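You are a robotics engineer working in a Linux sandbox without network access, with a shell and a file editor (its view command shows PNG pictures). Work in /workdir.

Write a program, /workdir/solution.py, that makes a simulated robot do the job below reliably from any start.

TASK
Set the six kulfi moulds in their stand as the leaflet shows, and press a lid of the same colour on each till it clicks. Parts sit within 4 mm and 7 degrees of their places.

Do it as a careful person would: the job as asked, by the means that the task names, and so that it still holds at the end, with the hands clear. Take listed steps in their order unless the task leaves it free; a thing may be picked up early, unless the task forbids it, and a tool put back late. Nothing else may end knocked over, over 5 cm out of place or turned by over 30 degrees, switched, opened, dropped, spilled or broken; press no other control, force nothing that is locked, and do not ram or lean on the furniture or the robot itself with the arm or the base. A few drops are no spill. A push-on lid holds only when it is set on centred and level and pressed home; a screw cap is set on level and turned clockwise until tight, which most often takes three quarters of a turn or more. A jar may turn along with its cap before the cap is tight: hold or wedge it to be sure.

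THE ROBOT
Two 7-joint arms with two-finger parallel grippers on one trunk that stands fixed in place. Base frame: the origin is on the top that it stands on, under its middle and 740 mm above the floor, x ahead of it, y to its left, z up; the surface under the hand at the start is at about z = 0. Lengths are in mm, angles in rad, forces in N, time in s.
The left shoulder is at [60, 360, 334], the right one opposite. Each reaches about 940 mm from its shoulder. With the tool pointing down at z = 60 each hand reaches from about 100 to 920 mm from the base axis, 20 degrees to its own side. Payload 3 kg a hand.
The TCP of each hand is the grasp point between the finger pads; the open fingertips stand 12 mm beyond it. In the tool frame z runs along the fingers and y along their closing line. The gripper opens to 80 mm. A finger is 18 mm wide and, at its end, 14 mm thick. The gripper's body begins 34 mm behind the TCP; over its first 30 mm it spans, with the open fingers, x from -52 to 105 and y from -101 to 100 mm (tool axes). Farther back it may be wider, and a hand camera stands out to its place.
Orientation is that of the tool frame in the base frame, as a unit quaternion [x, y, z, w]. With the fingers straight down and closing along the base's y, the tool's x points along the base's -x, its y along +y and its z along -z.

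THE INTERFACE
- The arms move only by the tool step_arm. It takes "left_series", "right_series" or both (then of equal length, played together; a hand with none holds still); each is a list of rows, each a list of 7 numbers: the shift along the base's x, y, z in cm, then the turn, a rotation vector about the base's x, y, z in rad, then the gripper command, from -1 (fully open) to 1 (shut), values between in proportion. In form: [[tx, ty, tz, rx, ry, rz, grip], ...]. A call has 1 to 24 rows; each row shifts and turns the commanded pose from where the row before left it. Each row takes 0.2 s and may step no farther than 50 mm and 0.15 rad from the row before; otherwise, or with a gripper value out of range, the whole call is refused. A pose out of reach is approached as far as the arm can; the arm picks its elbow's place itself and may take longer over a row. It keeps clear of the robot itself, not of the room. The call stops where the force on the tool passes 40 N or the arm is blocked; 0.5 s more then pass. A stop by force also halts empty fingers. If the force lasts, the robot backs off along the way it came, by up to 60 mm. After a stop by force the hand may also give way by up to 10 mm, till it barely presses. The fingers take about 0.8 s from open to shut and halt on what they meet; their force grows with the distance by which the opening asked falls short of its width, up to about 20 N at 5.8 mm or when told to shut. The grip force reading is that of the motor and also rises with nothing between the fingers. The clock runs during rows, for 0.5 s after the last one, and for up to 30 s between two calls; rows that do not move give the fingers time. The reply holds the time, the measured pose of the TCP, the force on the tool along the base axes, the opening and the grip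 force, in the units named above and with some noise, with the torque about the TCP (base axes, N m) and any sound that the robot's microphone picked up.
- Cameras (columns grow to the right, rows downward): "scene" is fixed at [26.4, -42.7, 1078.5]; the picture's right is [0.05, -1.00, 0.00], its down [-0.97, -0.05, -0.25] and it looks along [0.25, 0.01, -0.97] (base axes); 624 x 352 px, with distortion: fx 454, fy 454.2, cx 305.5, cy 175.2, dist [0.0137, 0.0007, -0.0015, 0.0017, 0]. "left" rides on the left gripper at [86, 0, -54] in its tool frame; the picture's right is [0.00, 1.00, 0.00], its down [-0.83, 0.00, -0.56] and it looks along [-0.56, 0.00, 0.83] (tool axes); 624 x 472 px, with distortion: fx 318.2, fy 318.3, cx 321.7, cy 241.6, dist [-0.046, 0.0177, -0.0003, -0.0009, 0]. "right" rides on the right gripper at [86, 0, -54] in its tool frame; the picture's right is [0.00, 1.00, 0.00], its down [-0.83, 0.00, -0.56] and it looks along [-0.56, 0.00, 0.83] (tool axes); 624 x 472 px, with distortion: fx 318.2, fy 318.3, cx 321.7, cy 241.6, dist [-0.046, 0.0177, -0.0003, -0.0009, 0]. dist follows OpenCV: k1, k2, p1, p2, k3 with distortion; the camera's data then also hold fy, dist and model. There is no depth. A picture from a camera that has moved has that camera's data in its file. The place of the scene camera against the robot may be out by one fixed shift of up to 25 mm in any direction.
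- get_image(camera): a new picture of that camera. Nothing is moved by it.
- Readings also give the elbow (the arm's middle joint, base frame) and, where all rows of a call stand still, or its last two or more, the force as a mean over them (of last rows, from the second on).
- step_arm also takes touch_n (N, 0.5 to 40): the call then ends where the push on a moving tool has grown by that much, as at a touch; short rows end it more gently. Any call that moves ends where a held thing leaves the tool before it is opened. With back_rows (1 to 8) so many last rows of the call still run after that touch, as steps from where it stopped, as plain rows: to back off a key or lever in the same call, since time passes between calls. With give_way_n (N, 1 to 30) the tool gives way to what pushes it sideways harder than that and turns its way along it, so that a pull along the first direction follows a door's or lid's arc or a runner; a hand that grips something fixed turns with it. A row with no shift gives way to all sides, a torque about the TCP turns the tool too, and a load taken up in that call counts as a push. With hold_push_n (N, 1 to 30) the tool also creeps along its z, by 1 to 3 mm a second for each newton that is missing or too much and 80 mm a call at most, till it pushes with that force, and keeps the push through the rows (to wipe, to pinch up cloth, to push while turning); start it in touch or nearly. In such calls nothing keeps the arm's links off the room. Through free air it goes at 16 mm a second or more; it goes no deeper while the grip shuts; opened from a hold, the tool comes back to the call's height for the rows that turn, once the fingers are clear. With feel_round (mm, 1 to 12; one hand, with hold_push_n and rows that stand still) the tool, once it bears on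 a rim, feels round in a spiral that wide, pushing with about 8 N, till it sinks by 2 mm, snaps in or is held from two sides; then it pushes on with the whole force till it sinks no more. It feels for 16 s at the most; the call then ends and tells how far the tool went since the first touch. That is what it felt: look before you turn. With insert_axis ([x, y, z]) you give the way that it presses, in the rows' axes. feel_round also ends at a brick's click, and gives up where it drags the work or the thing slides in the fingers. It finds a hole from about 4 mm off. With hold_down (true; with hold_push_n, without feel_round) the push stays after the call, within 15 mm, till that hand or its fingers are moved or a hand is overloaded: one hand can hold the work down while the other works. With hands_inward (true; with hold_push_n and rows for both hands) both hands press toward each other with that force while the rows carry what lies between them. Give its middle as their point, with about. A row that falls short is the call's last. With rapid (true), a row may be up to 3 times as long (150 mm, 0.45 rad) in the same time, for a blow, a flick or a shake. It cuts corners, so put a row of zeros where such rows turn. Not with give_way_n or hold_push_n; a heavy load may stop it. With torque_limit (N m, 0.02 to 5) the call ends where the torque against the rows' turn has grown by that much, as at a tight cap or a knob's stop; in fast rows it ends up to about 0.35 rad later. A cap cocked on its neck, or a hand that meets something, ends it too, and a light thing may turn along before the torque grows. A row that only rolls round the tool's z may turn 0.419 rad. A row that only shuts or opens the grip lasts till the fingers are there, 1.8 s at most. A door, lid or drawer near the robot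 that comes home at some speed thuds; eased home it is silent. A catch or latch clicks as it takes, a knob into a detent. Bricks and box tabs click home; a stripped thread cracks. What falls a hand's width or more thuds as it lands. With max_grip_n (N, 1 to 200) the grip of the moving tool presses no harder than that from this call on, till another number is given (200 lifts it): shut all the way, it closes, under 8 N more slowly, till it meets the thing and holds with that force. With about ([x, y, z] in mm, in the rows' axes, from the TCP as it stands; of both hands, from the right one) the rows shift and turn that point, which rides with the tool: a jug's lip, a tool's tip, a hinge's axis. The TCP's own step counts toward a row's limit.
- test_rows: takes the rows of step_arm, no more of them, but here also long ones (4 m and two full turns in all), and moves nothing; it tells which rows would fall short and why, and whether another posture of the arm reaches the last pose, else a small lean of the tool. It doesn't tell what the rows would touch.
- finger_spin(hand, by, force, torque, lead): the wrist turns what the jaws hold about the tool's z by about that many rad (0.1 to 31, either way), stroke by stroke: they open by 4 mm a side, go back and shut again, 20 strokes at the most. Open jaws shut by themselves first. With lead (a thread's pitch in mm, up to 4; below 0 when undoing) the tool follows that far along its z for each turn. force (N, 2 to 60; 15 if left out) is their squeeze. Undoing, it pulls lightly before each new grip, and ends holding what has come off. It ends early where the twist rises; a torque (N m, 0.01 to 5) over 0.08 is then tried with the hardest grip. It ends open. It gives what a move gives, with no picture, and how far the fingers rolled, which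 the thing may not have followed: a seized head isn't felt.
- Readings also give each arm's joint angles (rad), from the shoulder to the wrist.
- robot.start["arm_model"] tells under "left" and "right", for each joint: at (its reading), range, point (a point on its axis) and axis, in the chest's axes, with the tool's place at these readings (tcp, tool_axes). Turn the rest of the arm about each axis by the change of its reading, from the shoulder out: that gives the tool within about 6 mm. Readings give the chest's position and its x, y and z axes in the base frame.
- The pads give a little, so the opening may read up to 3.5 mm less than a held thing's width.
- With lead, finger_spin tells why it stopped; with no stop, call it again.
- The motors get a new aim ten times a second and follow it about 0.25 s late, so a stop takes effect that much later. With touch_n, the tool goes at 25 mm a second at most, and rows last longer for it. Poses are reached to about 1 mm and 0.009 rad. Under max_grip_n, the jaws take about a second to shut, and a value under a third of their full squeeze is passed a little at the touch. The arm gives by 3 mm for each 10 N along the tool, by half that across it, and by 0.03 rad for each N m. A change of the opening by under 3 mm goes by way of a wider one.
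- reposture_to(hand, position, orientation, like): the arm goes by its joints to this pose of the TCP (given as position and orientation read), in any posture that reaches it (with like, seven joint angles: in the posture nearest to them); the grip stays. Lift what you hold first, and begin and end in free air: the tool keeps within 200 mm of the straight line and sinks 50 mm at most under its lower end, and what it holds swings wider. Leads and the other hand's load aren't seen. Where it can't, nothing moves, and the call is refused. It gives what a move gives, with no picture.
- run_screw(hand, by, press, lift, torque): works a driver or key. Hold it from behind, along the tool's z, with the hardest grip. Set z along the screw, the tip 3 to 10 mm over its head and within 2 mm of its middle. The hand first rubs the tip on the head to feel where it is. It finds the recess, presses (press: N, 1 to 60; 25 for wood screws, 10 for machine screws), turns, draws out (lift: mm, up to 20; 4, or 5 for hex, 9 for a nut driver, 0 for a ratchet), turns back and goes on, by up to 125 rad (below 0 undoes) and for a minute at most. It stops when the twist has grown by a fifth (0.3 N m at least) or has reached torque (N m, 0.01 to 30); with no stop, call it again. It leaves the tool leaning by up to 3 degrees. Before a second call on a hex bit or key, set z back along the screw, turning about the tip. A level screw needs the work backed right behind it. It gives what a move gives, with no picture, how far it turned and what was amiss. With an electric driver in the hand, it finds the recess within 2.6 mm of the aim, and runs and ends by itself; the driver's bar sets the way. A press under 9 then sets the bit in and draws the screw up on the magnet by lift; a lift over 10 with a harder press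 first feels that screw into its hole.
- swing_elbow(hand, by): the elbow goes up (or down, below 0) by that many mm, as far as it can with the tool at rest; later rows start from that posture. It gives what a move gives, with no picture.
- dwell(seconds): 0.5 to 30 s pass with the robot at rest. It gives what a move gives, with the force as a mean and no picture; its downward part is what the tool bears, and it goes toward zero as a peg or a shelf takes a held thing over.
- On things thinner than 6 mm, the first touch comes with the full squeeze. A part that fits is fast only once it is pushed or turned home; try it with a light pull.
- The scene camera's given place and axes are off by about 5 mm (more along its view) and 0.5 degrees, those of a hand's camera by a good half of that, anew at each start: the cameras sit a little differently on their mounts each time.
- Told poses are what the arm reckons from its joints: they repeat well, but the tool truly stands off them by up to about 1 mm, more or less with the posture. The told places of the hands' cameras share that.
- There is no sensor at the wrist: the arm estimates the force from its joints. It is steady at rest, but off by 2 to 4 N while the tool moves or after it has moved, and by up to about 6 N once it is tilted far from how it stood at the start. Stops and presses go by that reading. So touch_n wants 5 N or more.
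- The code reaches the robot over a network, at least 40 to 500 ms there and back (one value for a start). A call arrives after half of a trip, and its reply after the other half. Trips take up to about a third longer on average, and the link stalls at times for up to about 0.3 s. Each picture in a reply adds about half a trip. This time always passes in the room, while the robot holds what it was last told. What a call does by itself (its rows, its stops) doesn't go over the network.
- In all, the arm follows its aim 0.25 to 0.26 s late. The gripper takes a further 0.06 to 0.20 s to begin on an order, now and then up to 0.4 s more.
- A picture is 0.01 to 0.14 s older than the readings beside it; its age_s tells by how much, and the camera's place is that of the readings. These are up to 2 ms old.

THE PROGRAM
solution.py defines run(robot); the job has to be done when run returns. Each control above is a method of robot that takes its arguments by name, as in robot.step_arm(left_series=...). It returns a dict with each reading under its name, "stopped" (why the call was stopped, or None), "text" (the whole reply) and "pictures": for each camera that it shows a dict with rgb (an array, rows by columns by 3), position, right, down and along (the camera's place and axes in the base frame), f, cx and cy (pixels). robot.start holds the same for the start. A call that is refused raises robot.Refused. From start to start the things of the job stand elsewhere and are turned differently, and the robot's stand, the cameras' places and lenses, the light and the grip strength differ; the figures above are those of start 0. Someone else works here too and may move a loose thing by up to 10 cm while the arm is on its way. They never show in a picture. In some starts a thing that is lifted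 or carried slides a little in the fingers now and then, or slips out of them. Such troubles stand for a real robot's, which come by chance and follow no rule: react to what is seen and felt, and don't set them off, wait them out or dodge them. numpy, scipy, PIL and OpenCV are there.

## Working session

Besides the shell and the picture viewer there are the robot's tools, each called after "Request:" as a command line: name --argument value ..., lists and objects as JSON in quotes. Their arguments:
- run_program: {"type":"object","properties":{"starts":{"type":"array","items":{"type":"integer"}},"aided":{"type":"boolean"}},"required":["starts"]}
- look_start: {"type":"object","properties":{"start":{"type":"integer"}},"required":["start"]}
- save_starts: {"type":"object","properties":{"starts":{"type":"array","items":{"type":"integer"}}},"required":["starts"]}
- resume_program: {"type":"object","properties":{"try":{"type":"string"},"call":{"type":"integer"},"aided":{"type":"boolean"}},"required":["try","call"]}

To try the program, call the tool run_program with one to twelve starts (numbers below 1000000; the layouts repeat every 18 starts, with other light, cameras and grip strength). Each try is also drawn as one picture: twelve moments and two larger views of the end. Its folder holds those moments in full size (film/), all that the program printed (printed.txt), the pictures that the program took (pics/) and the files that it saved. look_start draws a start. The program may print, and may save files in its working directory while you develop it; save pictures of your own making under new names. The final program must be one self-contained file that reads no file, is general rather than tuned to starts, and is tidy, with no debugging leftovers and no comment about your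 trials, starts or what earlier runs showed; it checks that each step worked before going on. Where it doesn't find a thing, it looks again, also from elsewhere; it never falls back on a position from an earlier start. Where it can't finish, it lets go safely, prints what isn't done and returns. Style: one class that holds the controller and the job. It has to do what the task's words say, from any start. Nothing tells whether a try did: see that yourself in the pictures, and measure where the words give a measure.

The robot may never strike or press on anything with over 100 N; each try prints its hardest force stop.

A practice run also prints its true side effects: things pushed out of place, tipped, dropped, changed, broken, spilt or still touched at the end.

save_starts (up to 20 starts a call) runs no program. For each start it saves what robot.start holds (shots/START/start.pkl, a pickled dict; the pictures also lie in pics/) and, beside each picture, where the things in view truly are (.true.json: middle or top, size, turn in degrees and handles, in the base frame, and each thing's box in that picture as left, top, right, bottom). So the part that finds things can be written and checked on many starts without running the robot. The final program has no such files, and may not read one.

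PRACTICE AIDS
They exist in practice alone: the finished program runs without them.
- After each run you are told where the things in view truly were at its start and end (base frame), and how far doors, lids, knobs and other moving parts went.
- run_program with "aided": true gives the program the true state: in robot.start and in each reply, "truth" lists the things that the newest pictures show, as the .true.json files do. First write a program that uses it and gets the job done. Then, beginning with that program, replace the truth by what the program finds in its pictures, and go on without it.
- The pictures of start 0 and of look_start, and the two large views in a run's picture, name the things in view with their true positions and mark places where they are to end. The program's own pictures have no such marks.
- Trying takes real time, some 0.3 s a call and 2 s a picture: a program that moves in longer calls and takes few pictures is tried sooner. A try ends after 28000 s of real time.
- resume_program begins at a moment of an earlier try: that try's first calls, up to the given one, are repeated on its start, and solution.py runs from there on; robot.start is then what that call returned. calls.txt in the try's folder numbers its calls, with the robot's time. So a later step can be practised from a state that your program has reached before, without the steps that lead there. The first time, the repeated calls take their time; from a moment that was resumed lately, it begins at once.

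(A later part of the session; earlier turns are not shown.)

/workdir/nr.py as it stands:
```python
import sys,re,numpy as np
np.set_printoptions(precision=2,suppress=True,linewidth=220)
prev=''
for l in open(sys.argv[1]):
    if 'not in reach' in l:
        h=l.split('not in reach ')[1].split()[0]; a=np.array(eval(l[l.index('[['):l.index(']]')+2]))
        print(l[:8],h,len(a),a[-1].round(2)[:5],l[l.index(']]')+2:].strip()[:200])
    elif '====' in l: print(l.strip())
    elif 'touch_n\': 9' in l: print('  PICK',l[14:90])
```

Request:
run_program --starts '[1,2,4,5,6,7,8,9,10,11]' --aided true

```text
start 1: the program ran to its end; ended at 624 s after 357 calls; force stops 0; side effects: none; picture: runs/010_start1/film.png
truly, at the start (base frame, mm): kulfi stand middle [389.0, 16.0, 23.0], turned -91.0 degrees; yellow kulfi mould middle [215.0, 383.0, 39.0], turned -100.0 degrees; green kulfi mould middle [370.0, 325.0, 43.0], turned 19.0 degrees; pink kulfi mould middle [211.0, 99.0, 39.0], turned 57.0 degrees; pink kulfi mould middle [216.0, 246.0, 39.0], turned 11.0 degrees; green kulfi mould middle [405.0, 219.0, 43.0], turned -54.0 degrees; yellow kulfi mould middle [501.0, 288.0, 39.0], turned 1.0 degrees; yellow mould lid middle [402.0, -357.0, 12.0], turned 90.0 degrees; green mould lid middle [225.0, -312.0, 8.0], turned -80.0 degrees; pink mould lid middle [213.0, -102.0, 8.0], turned -23.0 degrees; pink mould lid middle [575.0, -278.0, 8.0], turned 108.0 degrees; green mould lid middle [382.0, -254.0, 12.0], turned 157.0 degrees; yellow mould lid middle [222.0, -185.0, 8.0], turned 162.0 degrees; kulfi leaflet middle [583.0, 28.0, 133.0], turned -88.0 degrees; yellow dishcloth middle [490.0, 556.0, 18.0], its own corners [[447.0, 566.0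, 6.0], [490.0, 481.0, 1.0], [544.0, 589.0, 6.0], [499.0, 669.0, 2.0]], 25% lying open; small black tray middle [360.0, 275.0, 7.0], turned -90.0 degrees
truly, at the end (base frame, mm): kulfi stand middle [389.0, 16.0, 23.0], turned -91.0 degrees; yellow kulfi mould middle [352.0, -55.0, 46.0], turned 48.0 degrees; green kulfi mould middle [354.0, 17.0, 46.0], turned 166.0 degrees; pink kulfi mould middle [423.0, -56.0, 46.0], turned 98.0 degrees; pink kulfi mould middle [352.0, 88.0, 46.0], turned -166.0 degrees; green kulfi mould middle [424.0, 15.0, 46.0], turned 4.0 degrees; yellow kulfi mould middle [424.0, 89.0, 46.0], turned 14.0 degrees; yellow mould lid middle [352.0, -55.0, 82.0], turned -27.0 degrees; green mould lid middle [354.0, 17.0, 82.0], turned 56.0 degrees; pink mould lid middle [423.0, -56.0, 82.0], turned 4.0 degrees; pink mould lid middle [352.0, 88.0, 82.0], turned 64.0 degrees; green mould lid middle [424.0, 15.0, 82.0], turned 174.0 degrees; yellow mould lid middle [424.0, 89.0, 82.0], turned -101.0 degrees; teal t-shirt middle [369.0, -568.0, 32.0], its own corners (two of the hem, then the upper outer ends) [[365.0, -489.0, 1.0], [373.0, -561.0, 1.0], [271.0, -617.0, 1.0], [446.0, -513.0, 1.0]], the middle of its top edge [347.0, -652.0, 5.0], 20% lying open; red checked cloth middle [302.0, 570.0, 24.0], its own corners [[383.0, 573.0, 1.0], [331.0, 473.0, 1.0], [215.0, 457.0, 18.0], [347.0, 616.0, 1.0]], 21% lying open; yellow dishcloth middle [490.0, 556.0, 18.0], its own corners [[447.0, 566.0, 6.0], [490.0, 481.0, 1.0], [544.0, 589.0, 6.0], [499.0, 669.0, 2.0]], 25% lying open
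lid 1: the pink lid isn't where it was
lid 4: the lid didn't click
Done.
real 1147 {'step_arm': 746.16, 'test_rows': 108.53, 'get_image': 159.72} cpu 89 views 88

start 2: the program ran to its end; ended at 458 s after 259 calls; force stops 0; side effects: none; picture: runs/010_start2/film.png
truly, at the start (base frame, mm): kulfi stand middle [365.0, -44.0, 23.0], turned -85.0 degrees; yellow kulfi mould middle [388.0, 252.0, 43.0], turned -127.0 degrees; green kulfi mould middle [498.0, 334.0, 39.0], turned 55.0 degrees; pink kulfi mould middle [204.0, 5.0, 39.0], turned -76.0 degrees; pink kulfi mould middle [320.0, 146.0, 43.0], turned -89.0 degrees; green kulfi mould middle [499.0, 207.0, 39.0], turned 88.0 degrees; yellow kulfi mould middle [318.0, 304.0, 43.0], turned 90.0 degrees; yellow mould lid middle [388.0, -420.0, 12.0], turned 14.0 degrees; green mould lid middle [311.0, -378.0, 12.0], turned 75.0 degrees; pink mould lid middle [521.0, -314.0, 8.0], turned 168.0 degrees; pink mould lid middle [409.0, -228.0, 12.0], turned 107.0 degrees; green mould lid middle [212.0, -354.0, 8.0], turned 166.0 degrees; yellow mould lid middle [195.0, -139.0, 8.0], turned 8.0 degrees; kulfi leaflet middle [652.0, -40.0, 133.0], turned -93.0 degrees; small grey tray middle [360.0, -325.0, 7.0], turned -90.0 degrees; stone mortar middle [700.0, -490.0, 45.0], turned -90.0 degrees
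truly, at the end (base frame, mm): kulfi stand middle [365.0, -44.0, 23.0], turned -85.0 degrees; yellow kulfi mould middle [394.0, 32.0, 46.0], turned 147.0 degrees; green kulfi mould middle [329.0, -47.0, 46.0], turned 22.0 degrees; pink kulfi mould middle [408.0, -112.0, 46.0], turned -92.0 degrees; pink kulfi mould middle [322.0, 25.0, 46.0], turned -92.0 degrees; green kulfi mould middle [400.0, -40.0, 46.0], turned 48.0 degrees; yellow kulfi mould middle [337.0, -118.0, 46.0], turned -37.0 degrees; yellow mould lid middle [388.0, -420.0, 12.0], turned 14.0 degrees; green mould lid middle [311.0, -378.0, 12.0], turned 75.0 degrees; pink mould lid middle [521.0, -314.0, 8.0], turned 168.0 degrees; pink mould lid middle [409.0, -228.0, 12.0], turned 107.0 degrees; green mould lid middle [212.0, -354.0, 8.0], turned 166.0 degrees; yellow mould lid middle [195.0, -139.0, 8.0], turned 8.0 degrees; red checked cloth middle [301.0, 520.0, 24.0], its own corners [[383.0, 523.0, 1.0], [331.0, 423.0, 1.0], [215.0, 407.0, 18.0], [347.0, 566.0, 1.0]], 21% lying open; yellow dishcloth middle [490.0, 506.0, 18.0], its own corners [[447.0, 516.0, 6.0], [490.0, 431.0, 1.0], [544.0, 539.0, 6.0], [499.0, 619.0, 2.0]], 25% lying open; small grey tray middle [360.0, -325.0, 7.0], turned -90.0 degrees
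lid 1: no hand can get at the pink lid
lid 1: no hand can get at the pink lid
lid 1: no hand can get at the pink lid
lid 1: no hand can get at the pink lid
lid 1: no hand can get at the pink lid
lid 1: no hand can get at the pink lid
Not done: [('lid', 0), ('lid', 1), ('lid', 2), ('lid', 3), ('lid', 4), ('lid', 5)]
real 759 {'step_arm': 420.74, 'test_rows': 47.21, 'get_image': 140.9} cpu 109 views 78

start 4: the program ran to its end; ended at 462 s after 326 calls; force stops 0; side effects: kulfi lid is still touched; picture: runs/010_start4/film.png
truly, at the start (base frame, mm): kulfi stand middle [392.0, -102.0, 23.0], turned -87.0 degrees; yellow kulfi mould middle [319.0, 175.0, 43.0], turned 90.0 degrees; green kulfi mould middle [435.0, 364.0, 39.0], turned -179.0 degrees; pink kulfi mould middle [494.0, 287.0, 39.0], turned -7.0 degrees; pink kulfi mould middle [213.0, 134.0, 39.0], turned -90.0 degrees; green kulfi mould middle [408.0, 190.0, 43.0], turned -108.0 degrees; yellow kulfi mould middle [227.0, 288.0, 39.0], turned 7.0 degrees; yellow mould lid middle [582.0, -477.0, 8.0], turned 114.0 degrees; green mould lid middle [361.0, -471.0, 12.0], turned 172.0 degrees; pink mould lid middle [231.0, -251.0, 8.0], turned -39.0 degrees; pink mould lid middle [392.0, -318.0, 12.0], turned 156.0 degrees; green mould lid middle [228.0, -377.0, 8.0], turned 114.0 degrees; yellow mould lid middle [220.0, -96.0, 8.0], turned 23.0 degrees; kulfi leaflet middle [620.0, -142.0, 133.0], turned -94.0 degrees; yellow dishcloth middle [490.0, 456.0, 18.0], its own corners [[447.0, 466.0, 6.0], [490.0, 381.0, 1.0], [544.0, 489.0, 6.0], [499.0, 569.0, 2.0]], 25% lying open; small grey tray middle [360.0, -375.0, 7.0], turned -90.0 degrees
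truly, at the end (base frame, mm): kulfi stand middle [392.0, -102.0, 23.0], turned -87.0 degrees; yellow kulfi mould middle [425.0, -29.0, 46.0], turned 178.0 degrees; green kulfi mould middle [356.0, -103.0, 46.0], turned 162.0 degrees; pink kulfi mould middle [352.0, -32.0, 46.0], turned -40.0 degrees; pink kulfi mould middle [431.0, -172.0, 46.0], turned -19.0 degrees; green kulfi mould middle [428.0, -100.0, 46.0], turned 157.0 degrees; yellow kulfi mould middle [360.0, -176.0, 46.0], turned -120.0 degrees; yellow mould lid middle [582.0, -477.0, 8.0], turned 114.0 degrees; green mould lid middle [361.0, -471.0, 12.0], turned 172.0 degrees; pink mould lid middle [231.0, -251.0, 8.0], turned -39.0 degrees; pink mould lid middle [431.0, -172.0, 82.0], turned -115.0 degrees; green mould lid middle [428.0, -100.0, 82.0], turned -115.0 degrees; yellow mould lid middle [389.0, -419.0, 344.0], turned 16.0 degrees; red checked cloth middle [301.0, 470.0, 24.0], its own corners [[383.0, 473.0, 1.0], [331.0, 373.0, 1.0], [215.0, 357.0, 18.0], [347.0, 516.0, 1.0]], 21% lying open; yellow dishcloth middle [490.0, 456.0, 18.0], its own corners [[447.0, 466.0, 6.0], [490.0, 381.0, 1.0], [544.0, 489.0, 6.0], [499.0, 569.0, 2.0]], 25% lying open; small grey tray middle [360.0, -375.0, 7.0], turned -90.0 degrees
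lid 3: the yellow lid sits oddly in the fingers
lid 3: the stand isn't to be seen
lid 3: the yellow lid sits oddly in the fingers
lid 3: the yellow lid sits oddly in the fingers
lid 3: the stand isn't to be seen
lid 3: the stand isn't to be seen
Not done: [('lid', 2), ('lid', 3), ('lid', 4), ('lid', 5)]
real 990 {'step_arm': 600.98, 'test_rows': 97.79, 'get_image': 158.79} cpu 91 views 96

start 5: the program ran to its end; ended at 543 s after 385 calls; force stops 2, the hardest at 40 N; side effects: none; picture: runs/010_start5/film.png
truly, at the start (base frame, mm): kulfi stand middle [374.0, -117.0, 23.0], turned -87.0 degrees; yellow kulfi mould middle [247.0, -14.0, 39.0], turned 155.0 degrees; green kulfi mould middle [388.0, 154.0, 43.0], turned -136.0 degrees; pink kulfi mould middle [213.0, 104.0, 39.0], turned -12.0 degrees; pink kulfi mould middle [503.0, 236.0, 39.0], turned -109.0 degrees; green kulfi mould middle [222.0, 195.0, 39.0], turned -24.0 degrees; yellow kulfi mould middle [319.0, 254.0, 43.0], turned 90.0 degrees; yellow mould lid middle [419.0, -312.0, 12.0], turned -180.0 degrees; green mould lid middle [212.0, -226.0, 8.0], turned -162.0 degrees; pink mould lid middle [588.0, -435.0, 8.0], turned 73.0 degrees; pink mould lid middle [213.0, -512.0, 8.0], turned 156.0 degrees; green mould lid middle [215.0, -319.0, 8.0], turned 103.0 degrees; yellow mould lid middle [312.0, -423.0, 12.0], turned -105.0 degrees; kulfi leaflet middle [635.0, -88.0, 133.0], turned -84.0 degrees; small grey tray middle [360.0, -375.0, 7.0], turned -90.0 degrees; stone mortar middle [700.0, -540.0, 45.0], turned -90.0 degrees
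truly, at the end (base frame, mm): kulfi stand middle [374.0, -117.0, 23.0], turned -87.0 degrees; yellow kulfi mould middle [407.0, -44.0, 46.0], turned -153.0 degrees; green kulfi mould middle [409.0, -114.0, 46.0], turned 153.0 degrees; pink kulfi mould middle [413.0, -186.0, 46.0], turned 50.0 degrees; pink kulfi mould middle [334.0, -45.0, 46.0], turned -140.0 degrees; green kulfi mould middle [338.0, -118.0, 46.0], turned 172.0 degrees; yellow kulfi mould middle [343.0, -190.0, 46.0], turned -31.0 degrees; yellow mould lid middle [407.0, -44.0, 82.0], turned -105.0 degrees; green mould lid middle [409.0, -114.0, 82.0], turned 159.0 degrees; pink mould lid middle [413.0, -186.0, 82.0], turned 177.0 degrees; pink mould lid middle [334.0, -45.0, 82.0], turned -26.0 degrees; green mould lid middle [338.0, -118.0, 82.0], turned -120.0 degrees; yellow mould lid middle [343.0, -190.0, 82.0], turned -70.0 degrees; red checked cloth middle [301.0, 470.0, 24.0], its own corners [[383.0, 473.0, 1.0], [331.0, 373.0, 1.0], [215.0, 357.0, 18.0], [347.0, 516.0, 1.0]], 21% lying open; yellow dishcloth middle [490.0, 456.0, 18.0], its own corners [[447.0, 466.0, 6.0], [490.0, 381.0, 1.0], [544.0, 489.0, 6.0], [499.0, 569.0, 2.0]], 25% lying open; small grey tray middle [360.0, -375.0, 7.0], turned -90.0 degrees
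lid 1: the right hand didn't arrive: stopped in row 3 (right hand): the force on the tool passed its limit at 40 N (the readings are from after the stop); the commanded pose is now the measured one
lid 1: the right hand didn't arrive: stopped in row 3 (right hand): the force on the tool passed its limit at 40 N (the readings are from after the stop); the commanded pose is now the measured one
lid 6: the right hand didn't arrive: stopped in row 9 (right hand): the held thing left the tool; the commanded pose is now the measured one
Done.
real 985 {'step_arm': 576.87, 'test_rows': 112.32, 'get_image': 155.45} cpu 103 views 96

start 6: the program ran to its end; ended at 473 s after 311 calls; force stops 0; side effects: none; picture: runs/010_start6/film.png
truly, at the start (base frame, mm): kulfi stand middle [360.0, -100.0, 23.0], turned -90.0 degrees; yellow kulfi mould middle [388.0, 183.0, 43.0], turned 138.0 degrees; green kulfi mould middle [327.0, 259.0, 43.0], turned 38.0 degrees; pink kulfi mould middle [198.0, -89.0, 39.0], turned 22.0 degrees; pink kulfi mould middle [498.0, 231.0, 39.0], turned -33.0 degrees; green kulfi mould middle [320.0, 153.0, 43.0], turned -90.0 degrees; yellow kulfi mould middle [225.0, 274.0, 39.0], turned 151.0 degrees; yellow mould lid middle [225.0, -403.0, 8.0], turned 25.0 degrees; green mould lid middle [491.0, -369.0, 8.0], turned -70.0 degrees; pink mould lid middle [221.0, -201.0, 8.0], turned 20.0 degrees; pink mould lid middle [403.0, -384.0, 12.0], turned -87.0 degrees; green mould lid middle [376.0, -303.0, 12.0], turned -56.0 degrees; yellow mould lid middle [225.0, -316.0, 8.0], turned 41.0 degrees; kulfi leaflet middle [646.0, -159.0, 133.0], turned -92.0 degrees; small grey tray middle [371.0, -383.0, 7.0], turned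 -90.0 degrees; lid middle [690.0, -690.0, 126.0], turned -90.0 degrees
truly, at the end (base frame, mm): kulfi stand middle [360.0, -100.0, 23.0], turned -90.0 degrees; yellow kulfi mould middle [397.0, -27.0, 46.0], turned 68.0 degrees; green kulfi mould middle [324.0, -100.0, 46.0], turned -152.0 degrees; pink kulfi mould middle [396.0, -172.0, 46.0], turned -21.0 degrees; pink kulfi mould middle [323.0, -27.0, 46.0], turned -61.0 degrees; green kulfi mould middle [397.0, -100.0, 46.0], turned 135.0 degrees; yellow kulfi mould middle [324.0, -172.0, 46.0], turned 34.0 degrees; yellow mould lid middle [324.0, -172.0, 82.0], turned 166.0 degrees; green mould lid middle [324.0, -100.0, 82.0], turned -27.0 degrees; pink mould lid middle [396.0, -172.0, 82.0], turned -105.0 degrees; pink mould lid middle [323.0, -27.0, 82.0], turned -42.0 degrees; green mould lid middle [397.0, -100.0, 82.0], turned -78.0 degrees; yellow mould lid middle [397.0, -27.0, 82.0], turned 147.0 degrees; red checked cloth middle [301.0, 470.0, 24.0], its own corners [[383.0, 473.0, 1.0], [331.0, 373.0, 1.0], [215.0, 357.0, 18.0], [347.0, 516.0, 1.0]], 21% lying open; small grey tray middle [371.0, -383.0, 7.0], turned -90.0 degrees; yellow dishcloth middle [490.0, 456.0, 18.0], its own corners [[447.0, 466.0, 6.0], [490.0, 381.0, 1.0], [544.0, 489.0, 6.0], [499.0, 569.0, 2.0]], 25% lying open
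lid 1: the lid didn't click
Done.
real 917 {'step_arm': 570.3, 'test_rows': 86.71, 'get_image': 135.08} cpu 75 views 78

start 7: the program ran to its end; ended at 485 s after 326 calls; force stops 0; side effects: kulfi lid is still touched; picture: runs/010_start7/film.png
truly, at the start (base frame, mm): kulfi stand middle [264.0, 11.0, 23.0], turned 172.0 degrees; yellow kulfi mould middle [219.0, 276.0, 39.0], turned 18.0 degrees; green kulfi mould middle [401.0, 354.0, 43.0], turned 90.0 degrees; pink kulfi mould middle [319.0, 196.0, 43.0], turned 90.0 degrees; pink kulfi mould middle [502.0, 335.0, 39.0], turned 71.0 degrees; green kulfi mould middle [451.0, -2.0, 39.0], turned -72.0 degrees; yellow kulfi mould middle [381.0, 269.0, 43.0], turned -112.0 degrees; yellow mould lid middle [354.0, -370.0, 12.0], turned -51.0 degrees; green mould lid middle [216.0, -404.0, 8.0], turned 105.0 degrees; pink mould lid middle [619.0, -237.0, 8.0], turned -99.0 degrees; pink mould lid middle [519.0, -366.0, 8.0], turned 101.0 degrees; green mould lid middle [364.0, -123.0, 8.0], turned -176.0 degrees; yellow mould lid middle [343.0, -280.0, 12.0], turned 117.0 degrees; kulfi leaflet middle [608.0, 43.0, 133.0], turned -89.0 degrees; small grey tray middle [360.0, -275.0, 7.0], turned -90.0 degrees; small black tray middle [360.0, 275.0, 7.0], turned -90.0 degrees
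truly, at the end (base frame, mm): kulfi stand middle [264.0, 11.0, 23.0], turned 172.0 degrees; yellow kulfi mould middle [199.0, 56.0, 46.0], turned 83.0 degrees; green kulfi mould middle [259.0, -23.0, 46.0], turned 38.0 degrees; pink kulfi mould middle [340.0, 38.0, 46.0], turned 134.0 degrees; pink kulfi mould middle [188.0, -14.0, 46.0], turned 43.0 degrees; green kulfi mould middle [268.0, 47.0, 46.0], turned -91.0 degrees; yellow kulfi mould middle [331.0, -34.0, 46.0], turned 99.0 degrees; yellow mould lid middle [354.0, -370.0, 12.0], turned -51.0 degrees; green mould lid middle [216.0, -404.0, 8.0], turned 105.0 degrees; pink mould lid middle [340.0, 38.0, 82.0], turned 24.0 degrees; pink mould lid middle [519.0, -366.0, 8.0], turned 101.0 degrees; green mould lid middle [385.0, -419.0, 346.0], turned 95.0 degrees; yellow mould lid middle [343.0, -280.0, 12.0], turned 117.0 degrees; teal t-shirt middle [370.0, -568.0, 32.0], its own corners (two of the hem, then the upper outer ends) [[365.0, -489.0, 1.0], [373.0, -561.0, 1.0], [271.0, -617.0, 1.0], [447.0, -513.0, 1.0]], the middle of its top edge [347.0, -652.0, 5.0], 20% lying open; red checked cloth middle [301.0, 570.0, 24.0], its own corners [[383.0, 573.0, 1.0], [331.0, 473.0, 1.0], [215.0, 457.0, 18.0], [347.0, 616.0, 1.0]], 21% lying open; yellow dishcloth middle [490.0, 556.0, 18.0], its own corners [[447.0, 566.0, 6.0], [489.0, 481.0, 1.0], [544.0, 589.0, 6.0], [499.0, 669.0, 2.0]], 25% lying open
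lid 2: the green lid sits oddly in the fingers
lid 2: the green lid sits oddly in the fingers
lid 2: the green lid sits oddly in the fingers
lid 2: the green lid sits oddly in the fingers
lid 2: the green lid sits oddly in the fingers
lid 2: the green lid sits oddly in the fingers
Not done: [('lid', 1), ('lid', 2), ('lid', 3), ('lid', 4), ('lid', 5)]
real 1014 {'step_arm': 585.41, 'test_rows': 130.73, 'get_image': 156.33} cpu 99 views 91

start 8: the program ran to its end; ended at 531 s after 355 calls; force stops 0; side effects: kulfi lid is still touched; picture: runs/010_start8/film.png
truly, at the start (base frame, mm): kulfi stand middle [387.0, -6.0, 23.0], turned -84.0 degrees; yellow kulfi mould middle [384.0, 303.0, 43.0], turned 65.0 degrees; green kulfi mould middle [215.0, 133.0, 39.0], turned -41.0 degrees; pink kulfi mould middle [210.0, 15.0, 39.0], turned 105.0 degrees; pink kulfi mould middle [223.0, 391.0, 39.0], turned -109.0 degrees; green kulfi mould middle [358.0, 198.0, 43.0], turned -156.0 degrees; yellow kulfi mould middle [502.0, 399.0, 39.0], turned -43.0 degrees; yellow mould lid middle [519.0, -464.0, 8.0], turned -118.0 degrees; green mould lid middle [362.0, -342.0, 12.0], turned -147.0 degrees; pink mould lid middle [234.0, -253.0, 8.0], turned 166.0 degrees; pink mould lid middle [236.0, -352.0, 8.0], turned 58.0 degrees; green mould lid middle [281.0, -431.0, 8.0], turned 175.0 degrees; yellow mould lid middle [541.0, -318.0, 8.0], turned -127.0 degrees; kulfi leaflet middle [644.0, 44.0, 133.0], turned -87.0 degrees; stone mortar middle [700.0, -440.0, 45.0], turned -90.0 degrees; small grey tray middle [360.0, -275.0, 7.0], turned -90.0 degrees
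truly, at the end (base frame, mm): kulfi stand middle [387.0, -6.0, 23.0], turned -84.0 degrees; yellow kulfi mould middle [414.0, 69.0, 46.0], turned -55.0 degrees; green kulfi mould middle [424.0, -3.0, 46.0], turned 59.0 degrees; pink kulfi mould middle [430.0, -74.0, 46.0], turned 102.0 degrees; pink kulfi mould middle [344.0, 61.0, 46.0], turned 34.0 degrees; green kulfi mould middle [352.0, -11.0, 46.0], turned -8.0 degrees; yellow kulfi mould middle [359.0, -82.0, 46.0], turned -44.0 degrees; yellow mould lid middle [519.0, -464.0, 8.0], turned -118.0 degrees; green mould lid middle [424.0, -3.0, 82.0], turned -145.0 degrees; pink mould lid middle [430.0, -74.0, 82.0], turned 113.0 degrees; pink mould lid middle [236.0, -352.0, 8.0], turned 58.0 degrees; green mould lid middle [281.0, -431.0, 8.0], turned 175.0 degrees; yellow mould lid middle [386.0, -420.0, 345.0], turned -126.0 degrees; teal t-shirt middle [370.0, -568.0, 32.0], its own corners (two of the hem, then the upper outer ends) [[365.0, -489.0, 1.0], [373.0, -561.0, 1.0], [271.0, -617.0, 1.0], [447.0, -513.0, 1.0]], the middle of its top edge [347.0, -652.0, 5.0], 20% lying open; red checked cloth middle [301.0, 570.0, 24.0], its own corners [[383.0, 573.0, 1.0], [331.0, 473.0, 1.0], [215.0, 457.0, 18.0], [347.0, 616.0, 1.0]], 21% lying open; yellow dishcloth middle [490.0, 556.0, 18.0], its own corners [[447.0, 566.0, 6.0], [489.0, 481.0, 1.0], [544.0, 589.0, 6.0], [499.0, 669.0, 2.0]], 25% lying open
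mould 2: the green mould isn't where it was
lid 3: the yellow lid sits oddly in the fingers
lid 3: the yellow lid sits oddly in the fingers
lid 3: the yellow lid sits oddly in the fingers
lid 3: the stand isn't to be seen
lid 3: the stand isn't to be seen
lid 3: the yellow lid sits oddly in the fingers
Not done: [('lid', 2), ('lid', 3), ('lid', 4), ('lid', 5)]
real 1104 {'step_arm': 638.65, 'test_rows': 131.28, 'get_image': 177.69} cpu 109 views 104

start 9: the program ran to its end; ended at 474 s after 288 calls; force stops 0; side effects: none; picture: runs/010_start9/film.png
truly, at the start (base frame, mm): kulfi stand middle [257.0, 108.0, 23.0], turned -80.0 degrees; yellow kulfi mould middle [486.0, 24.0, 39.0], turned -66.0 degrees; green kulfi mould middle [225.0, 474.0, 39.0], turned -35.0 degrees; pink kulfi mould middle [416.0, 179.0, 39.0], turned -7.0 degrees; pink kulfi mould middle [435.0, 410.0, 43.0], turned 93.0 degrees; green kulfi mould middle [363.0, 391.0, 43.0], turned 31.0 degrees; yellow kulfi mould middle [348.0, 486.0, 43.0], turned 93.0 degrees; yellow mould lid middle [549.0, -354.0, 8.0], turned 77.0 degrees; green mould lid middle [217.0, -189.0, 8.0], turned -76.0 degrees; pink mould lid middle [567.0, -239.0, 8.0], turned 125.0 degrees; pink mould lid middle [413.0, -84.0, 12.0], turned -55.0 degrees; green mould lid middle [237.0, -102.0, 8.0], turned -11.0 degrees; yellow mould lid middle [215.0, -325.0, 8.0], turned 10.0 degrees; kulfi leaflet middle [641.0, 103.0, 133.0], turned -93.0 degrees; small grey tray middle [360.0, -175.0, 7.0], turned -90.0 degrees; stone mortar middle [700.0, -340.0, 45.0], turned -90.0 degrees
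truly, at the end (base frame, mm): kulfi stand middle [257.0, 108.0, 23.0], turned -80.0 degrees; yellow kulfi mould middle [280.0, 184.0, 46.0], turned 19.0 degrees; green kulfi mould middle [556.0, 526.0, 19.0], turned -7.0 degrees; pink kulfi mould middle [305.0, 44.0, 46.0], turned -32.0 degrees; pink kulfi mould middle [435.0, 410.0, 43.0], turned 93.0 degrees; green kulfi mould middle [292.0, 115.0, 46.0], turned -60.0 degrees; yellow kulfi mould middle [235.0, 30.0, 46.0], turned -64.0 degrees; yellow mould lid middle [549.0, -354.0, 8.0], turned 77.0 degrees; green mould lid middle [217.0, -189.0, 8.0], turned -76.0 degrees; pink mould lid middle [567.0, -239.0, 8.0], turned 125.0 degrees; pink mould lid middle [413.0, -84.0, 12.0], turned -55.0 degrees; green mould lid middle [237.0, -102.0, 8.0], turned -11.0 degrees; yellow mould lid middle [215.0, -325.0, 8.0], turned 10.0 degrees; teal t-shirt middle [369.0, -468.0, 32.0], its own corners (two of the hem, then the upper outer ends) [[365.0, -389.0, 1.0], [373.0, -461.0, 1.0], [271.0, -517.0, 1.0], [446.0, -413.0, 1.0]], the middle of its top edge [347.0, -552.0, 5.0], 20% lying open; small black tray middle [393.0, 408.0, 7.0], turned -87.0 degrees; lid middle [690.0, -490.0, 126.0], turned -90.0 degrees
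mould 2: the left hand didn't arrive: stopped in row 1 (left hand): the force on the tool changed by as much as was asked; the commanded pose now lies on the row's line, as far along as the tool got
mould 5: the green mould has to be taken another way
mould 5: the left hand didn't arrive: stopped in row 1 (left hand): the held thing left the tool; the commanded pose is now the measured one
mould 5: no loose green mould is to be seen
mould 5: no loose green mould is to be seen
mould 5: no loose green mould is to be seen
mould 5: no loose green mould is to be seen
Not done: [('mould', 4), ('mould', 5), ('lid', 0), ('lid', 1), ('lid', 2), ('lid', 3), ('lid', 4), ('lid', 5)]
real 804 {'step_arm': 444.87, 'test_rows': 67.41, 'get_image': 147.1} cpu 110 views 83

start 10: the program ran to its end; ended at 571 s after 382 calls; force stops 0; side effects: pressed on wallx+ with the arm or base; picture: runs/010_start10/film.png
truly, at the start (base frame, mm): kulfi stand middle [254.0, -127.0, 23.0], turned 161.0 degrees; yellow kulfi mould middle [319.0, 175.0, 43.0], turned 90.0 degrees; green kulfi mould middle [400.0, 106.0, 43.0], turned -148.0 degrees; pink kulfi mould middle [501.0, 169.0, 39.0], turned -175.0 degrees; pink kulfi mould middle [222.0, 243.0, 39.0], turned 68.0 degrees; green kulfi mould middle [226.0, 125.0, 39.0], turned 18.0 degrees; yellow kulfi mould middle [319.0, 254.0, 43.0], turned 90.0 degrees; yellow mould lid middle [438.0, -143.0, 8.0], turned -95.0 degrees; green mould lid middle [477.0, -259.0, 8.0], turned 89.0 degrees; pink mould lid middle [357.0, -427.0, 12.0], turned -40.0 degrees; pink mould lid middle [579.0, -435.0, 8.0], turned -155.0 degrees; green mould lid middle [222.0, -285.0, 8.0], turned -46.0 degrees; yellow mould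 lid middle [317.0, -290.0, 12.0], turned 104.0 degrees; kulfi leaflet middle [638.0, -118.0, 133.0], turned -83.0 degrees; small grey tray middle [360.0, -375.0, 7.0], turned -90.0 degrees; small black tray middle [360.0, 175.0, 7.0], turned -90.0 degrees
truly, at the end (base frame, mm): kulfi stand middle [254.0, -127.0, 23.0], turned 161.0 degrees; yellow kulfi mould middle [199.0, -70.0, 46.0], turned -37.0 degrees; green kulfi mould middle [265.0, -93.0, 46.0], turned -157.0 degrees; pink kulfi mould middle [174.0, -137.0, 46.0], turned 142.0 degrees; pink kulfi mould middle [333.0, -117.0, 46.0], turned 105.0 degrees; green kulfi mould middle [243.0, -162.0, 46.0], turned -68.0 degrees; yellow kulfi mould middle [312.0, -184.0, 46.0], turned -12.0 degrees; yellow mould lid middle [438.0, -143.0, 8.0], turned -95.0 degrees; green mould lid middle [477.0, -259.0, 8.0], turned 89.0 degrees; pink mould lid middle [333.0, -117.0, 82.0], turned 5.0 degrees; pink mould lid middle [579.0, -435.0, 8.0], turned -155.0 degrees; green mould lid middle [265.0, -93.0, 82.0], turned -46.0 degrees; yellow mould lid middle [317.0, -290.0, 12.0], turned 104.0 degrees; red checked cloth middle [301.0, 470.0, 24.0], its own corners [[383.0, 473.0, 1.0], [331.0, 373.0, 1.0], [215.0, 357.0, 18.0], [347.0, 516.0, 1.0]], 21% lying open; yellow dishcloth middle [490.0, 456.0, 18.0], its own corners [[447.0, 466.0, 6.0], [490.0, 381.0, 1.0], [544.0, 489.0, 6.0], [499.0, 569.0, 2.0]], 25% lying open; small grey tray middle [360.0, -375.0, 7.0], turned -90.0 degrees
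mould 5: no loose green mould is to be seen
mould 5: the green mould isn't where it was
mould 5: no loose green mould is to be seen
mould 5: no loose green mould is to be seen
lid 3: no hand can get at the yellow lid
lid 3: no hand can get at the yellow lid
lid 3: no hand can get at the yellow lid
lid 3: no hand can get at the yellow lid
lid 3: the left hand didn't arrive: stopped in row 8 (left hand): the arm was blocked (forearm on something outside); the commanded pose is now the measured one
lid 3: the left hand didn't arrive: stopped in row 6 (left hand): the arm was blocked (forearm on something outside); the commanded pose is now the measured one
Not done: [('lid', 2), ('lid', 3), ('lid', 4), ('lid', 5)]
real 1048 {'step_arm': 600.09, 'test_rows': 76.27, 'get_image': 182.49} cpu 137 views 112

start 11: the program ran to its end; ended at 421 s after 222 calls; force stops 0; side effects: none; picture: runs/010_start11/film.png
truly, at the start (base frame, mm): kulfi stand middle [354.0, -63.0, 23.0], turned 27.0 degrees; yellow kulfi mould middle [217.0, 241.0, 39.0], turned 29.0 degrees; green kulfi mould middle [501.0, 296.0, 39.0], turned -119.0 degrees; pink kulfi mould middle [319.0, 146.0, 43.0], turned 90.0 degrees; pink kulfi mould middle [401.0, 300.0, 43.0], turned 158.0 degrees; green kulfi mould middle [401.0, 146.0, 43.0], turned 90.0 degrees; yellow kulfi mould middle [382.0, 215.0, 43.0], turned -136.0 degrees; yellow mould lid middle [353.0, -328.0, 12.0], turned 1.0 degrees; green mould lid middle [318.0, -243.0, 12.0], turned 90.0 degrees; pink mould lid middle [494.0, -326.0, 8.0], turned 146.0 degrees; pink mould lid middle [403.0, -243.0, 12.0], turned 90.0 degrees; green mould lid middle [217.0, -340.0, 8.0], turned -154.0 degrees; yellow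 mould lid middle [354.0, -480.0, 8.0], turned -99.0 degrees; kulfi leaflet middle [641.0, -6.0, 133.0], turned -84.0 degrees; small grey tray middle [360.0, -325.0, 7.0], turned -90.0 degrees; stone mortar middle [700.0, -490.0, 45.0], turned -90.0 degrees
truly, at the end (base frame, mm): kulfi stand middle [354.0, -63.0, 23.0], turned 27.0 degrees; yellow kulfi mould middle [217.0, 241.0, 39.0], turned 29.0 degrees; green kulfi mould middle [501.0, 296.0, 39.0], turned -119.0 degrees; pink kulfi mould middle [305.0, -126.0, 46.0], turned 16.0 degrees; pink kulfi mould middle [401.0, 300.0, 43.0], turned 158.0 degrees; green kulfi mould middle [401.0, 146.0, 43.0], turned 90.0 degrees; yellow kulfi mould middle [382.0, 215.0, 43.0], turned -136.0 degrees; yellow mould lid middle [353.0, -328.0, 12.0], turned 1.0 degrees; green mould lid middle [318.0, -243.0, 12.0], turned 90.0 degrees; pink mould lid middle [494.0, -326.0, 8.0], turned 146.0 degrees; pink mould lid middle [403.0, -243.0, 12.0], turned 90.0 degrees; green mould lid middle [217.0, -340.0, 8.0], turned -154.0 degrees; yellow mould lid middle [354.0, -480.0, 8.0], turned -99.0 degrees; red checked cloth middle [301.0, 520.0, 24.0], its own corners [[383.0, 523.0, 1.0], [331.0, 423.0, 1.0], [215.0, 407.0, 18.0], [347.0, 566.0, 1.0]], 21% lying open; yellow dishcloth middle [490.0, 506.0, 18.0], its own corners [[447.0, 516.0, 6.0], [490.0, 431.0, 1.0], [544.0, 539.0, 6.0], [499.0, 619.0, 2.0]], 25% lying open; small grey tray middle [360.0, -325.0, 7.0], turned -90.0 degrees
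mould 2: the green mould isn't where it was
mould 2: the green mould isn't where it was
mould 2: the green mould isn't where it was
mould 2: the green mould isn't where it was
mould 2: the green mould isn't where it was
mould 2: the green mould isn't where it was
Not done: [('mould', 1), ('mould', 2), ('mould', 3), ('mould', 4), ('mould', 5), ('lid', 0), ('lid', 1), ('lid', 2), ('lid', 3), ('lid', 4), ('lid', 5)]
real 665 {'step_arm': 302.79, 'test_rows': 93.77, 'get_image': 131.12} cpu 98 views 70
```

```bash
cd /workdir; for s in 2 10; do echo "=== $s"; python nr.py runs/010_start$s/log.txt | cut -c1-150 | head -60; done; grep -n "step ('lid', 0)" -A14 runs/010_start2/log.txt | cut -c1-420
```

```text
=== 2
[   3.0] ==== step ('mould', 0)
  PICK left 2 {'touch_n': 9} [204.8    5.1   66.6   -0.66   0.     0.  ] F [0.6, -1
[ 112.8] ==== step ('mould', 1)
  PICK left 2 {'touch_n': 9} [499.6  207.5   65.8   -0.68   0.    -0.  ] F [1.3, 0.
[ 140.8] ==== step ('mould', 2)
  PICK left 2 {'touch_n': 9} [388.3  252.1   69.7    0.02  -0.     0.  ] F [-0.4, -
[ 171.0] ==== step ('mould', 3)
  PICK left 2 {'touch_n': 9} [319.6  304.9   69.6   -0.04   0.35   0.  ] F [-0.4, 0
[ 202.2] ==== step ('mould', 4)
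  PICK left 2 {'touch_n': 9} [499.   333.8   65.7   -0.06  -0.01   0.  ] F [-0.3, -
[ 232.3] ==== step ('mould', 5)
  PICK left 2 {'touch_n': 9} [319.8  146.4   69.8   -0.69  -0.     0.  ] F [0.1, -1
[ 260.8] ==== step ('lid', 0)
=== 10
[   2.5] ==== step ('mould', 0)
  PICK right 2 {'touch_n': 9} [222.3  243.8   66.1    0.08  -0.01   0.  ] F [1.4, -
[  91.6] ==== step ('mould', 1)
  PICK left 2 {'touch_n': 9} [399.9  106.    70.8   -0.29   0.    -0.  ] F [-0.4, -
[ 118.4] ==== step ('mould', 2)
  PICK left 2 {'touch_n': 9} [318.3  174.8   70.    -1.14   0.     0.01] F [1.6, 0.
[ 143.7] ==== step ('mould', 3)
  PICK left 2 {'touch_n': 9} [318.3  254.3   69.9   -0.39   0.35   0.  ] F [1.2, -0
[ 170.9] ==== step ('mould', 4)
  PICK left 2 {'touch_n': 9} [225.8 125.2  66.    0.1   0.2  -0. ] F [0.8, -1.6, -1
  PICK left 2 {'touch_n': 9} [226.2  124.5   65.4   -0.96   0.34   0.  ] F [0.8, 1.
[ 340.9] ==== step ('mould', 5)
  PICK left 2 {'touch_n': 9} [501.4  168.8   65.    -0.41   0.     0.01] F [2.6, -0
[ 366.7] ==== step ('lid', 0)
  PICK right 2 {'touch_n': 9} [ 358.3  -426.7    19.8    -0.22    0.19    0.  ] F [
[ 399.4] ==== step ('lid', 1)
[ 405.1] left 2 [ 223.33 -285.38   18.2    -2.54    0.35] 
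[ 405.1] left 3 [ 223.33 -285.38   18.2    -2.54    0.35] 
[ 405.1] left 2 [ 223.33 -285.38   18.69   -2.72    0.5 ] 
[ 405.1] left 3 [ 223.33 -285.38   18.69   -2.72    0.5 ] 
  PICK left 2 {'touch_n': 9} [ 222.3  -284.9    15.1    -2.72    0.2     0.  ] F [0
[ 430.1] ==== step ('lid', 2)
205:[ 260.8] ==== step ('lid', 0)
206-[ 266.4] send left 1 {} [321.6   25.1  152.9   -0.73   0.     0.  ] F [-0.3, -1.3, -1.5] gap 64.2  
207-[ 267.7] send left 2 {} [321.8   25.7  174.7   -0.73   0.     0.  ] F [0.6, -1.2, -0.1] gap 64.2  
208-[ 268.7] send right 1 {} [ 388.6  -420.1   351.4    -0.01    0.6     0.  ] F [-0.6, 0.0, 1.7] gap 80.0  
209-[ 272.2] send left 11 {} [389.9 419.4 350.1   0.    0.6   0. ] F [0.8, 0.1, 0.1] gap 64.2  
210-[ 273.8] send left 4 {} [449.8  399.9  350.6   -0.     0.25  -0.  ] F [-0.3, 1.0, -0.4] gap 64.2  
211-[ 273.8] look 39 left
212-[ 276.8] send left 8 {} [420.1  129.6  349.3   -0.     0.15  -0.  ] F [1.9, -0.2, 0.8] gap 64.2  
213-[ 276.8] look 40 left
214-[ 279.3] send left 5 {} [370.3  209.4  350.5    0.     0.59   0.01] F [0.5, 0.4, -0.5] gap 64.2  
215-[ 279.3] look 41 left
216-[ 282.1] send left 7 {} [359.5 450.2 349.4   0.    0.6   0. ] F [-0.1, -0.5, -0.2] gap 64.2  
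217-[ 282.1] look 42 left
218-[ 284.3] send left 2 {} [390.3  419.4  350.2   -0.     0.6   -0.01] F [0.3, 1.0, 0.0] gap 64.2  
219-[ 286.0] send right 4 {} [ 449.9  -399.5   349.7     0.      0.25   -0.  ] F [-0.5, 1.1, 0.3] gap 80.0  
```

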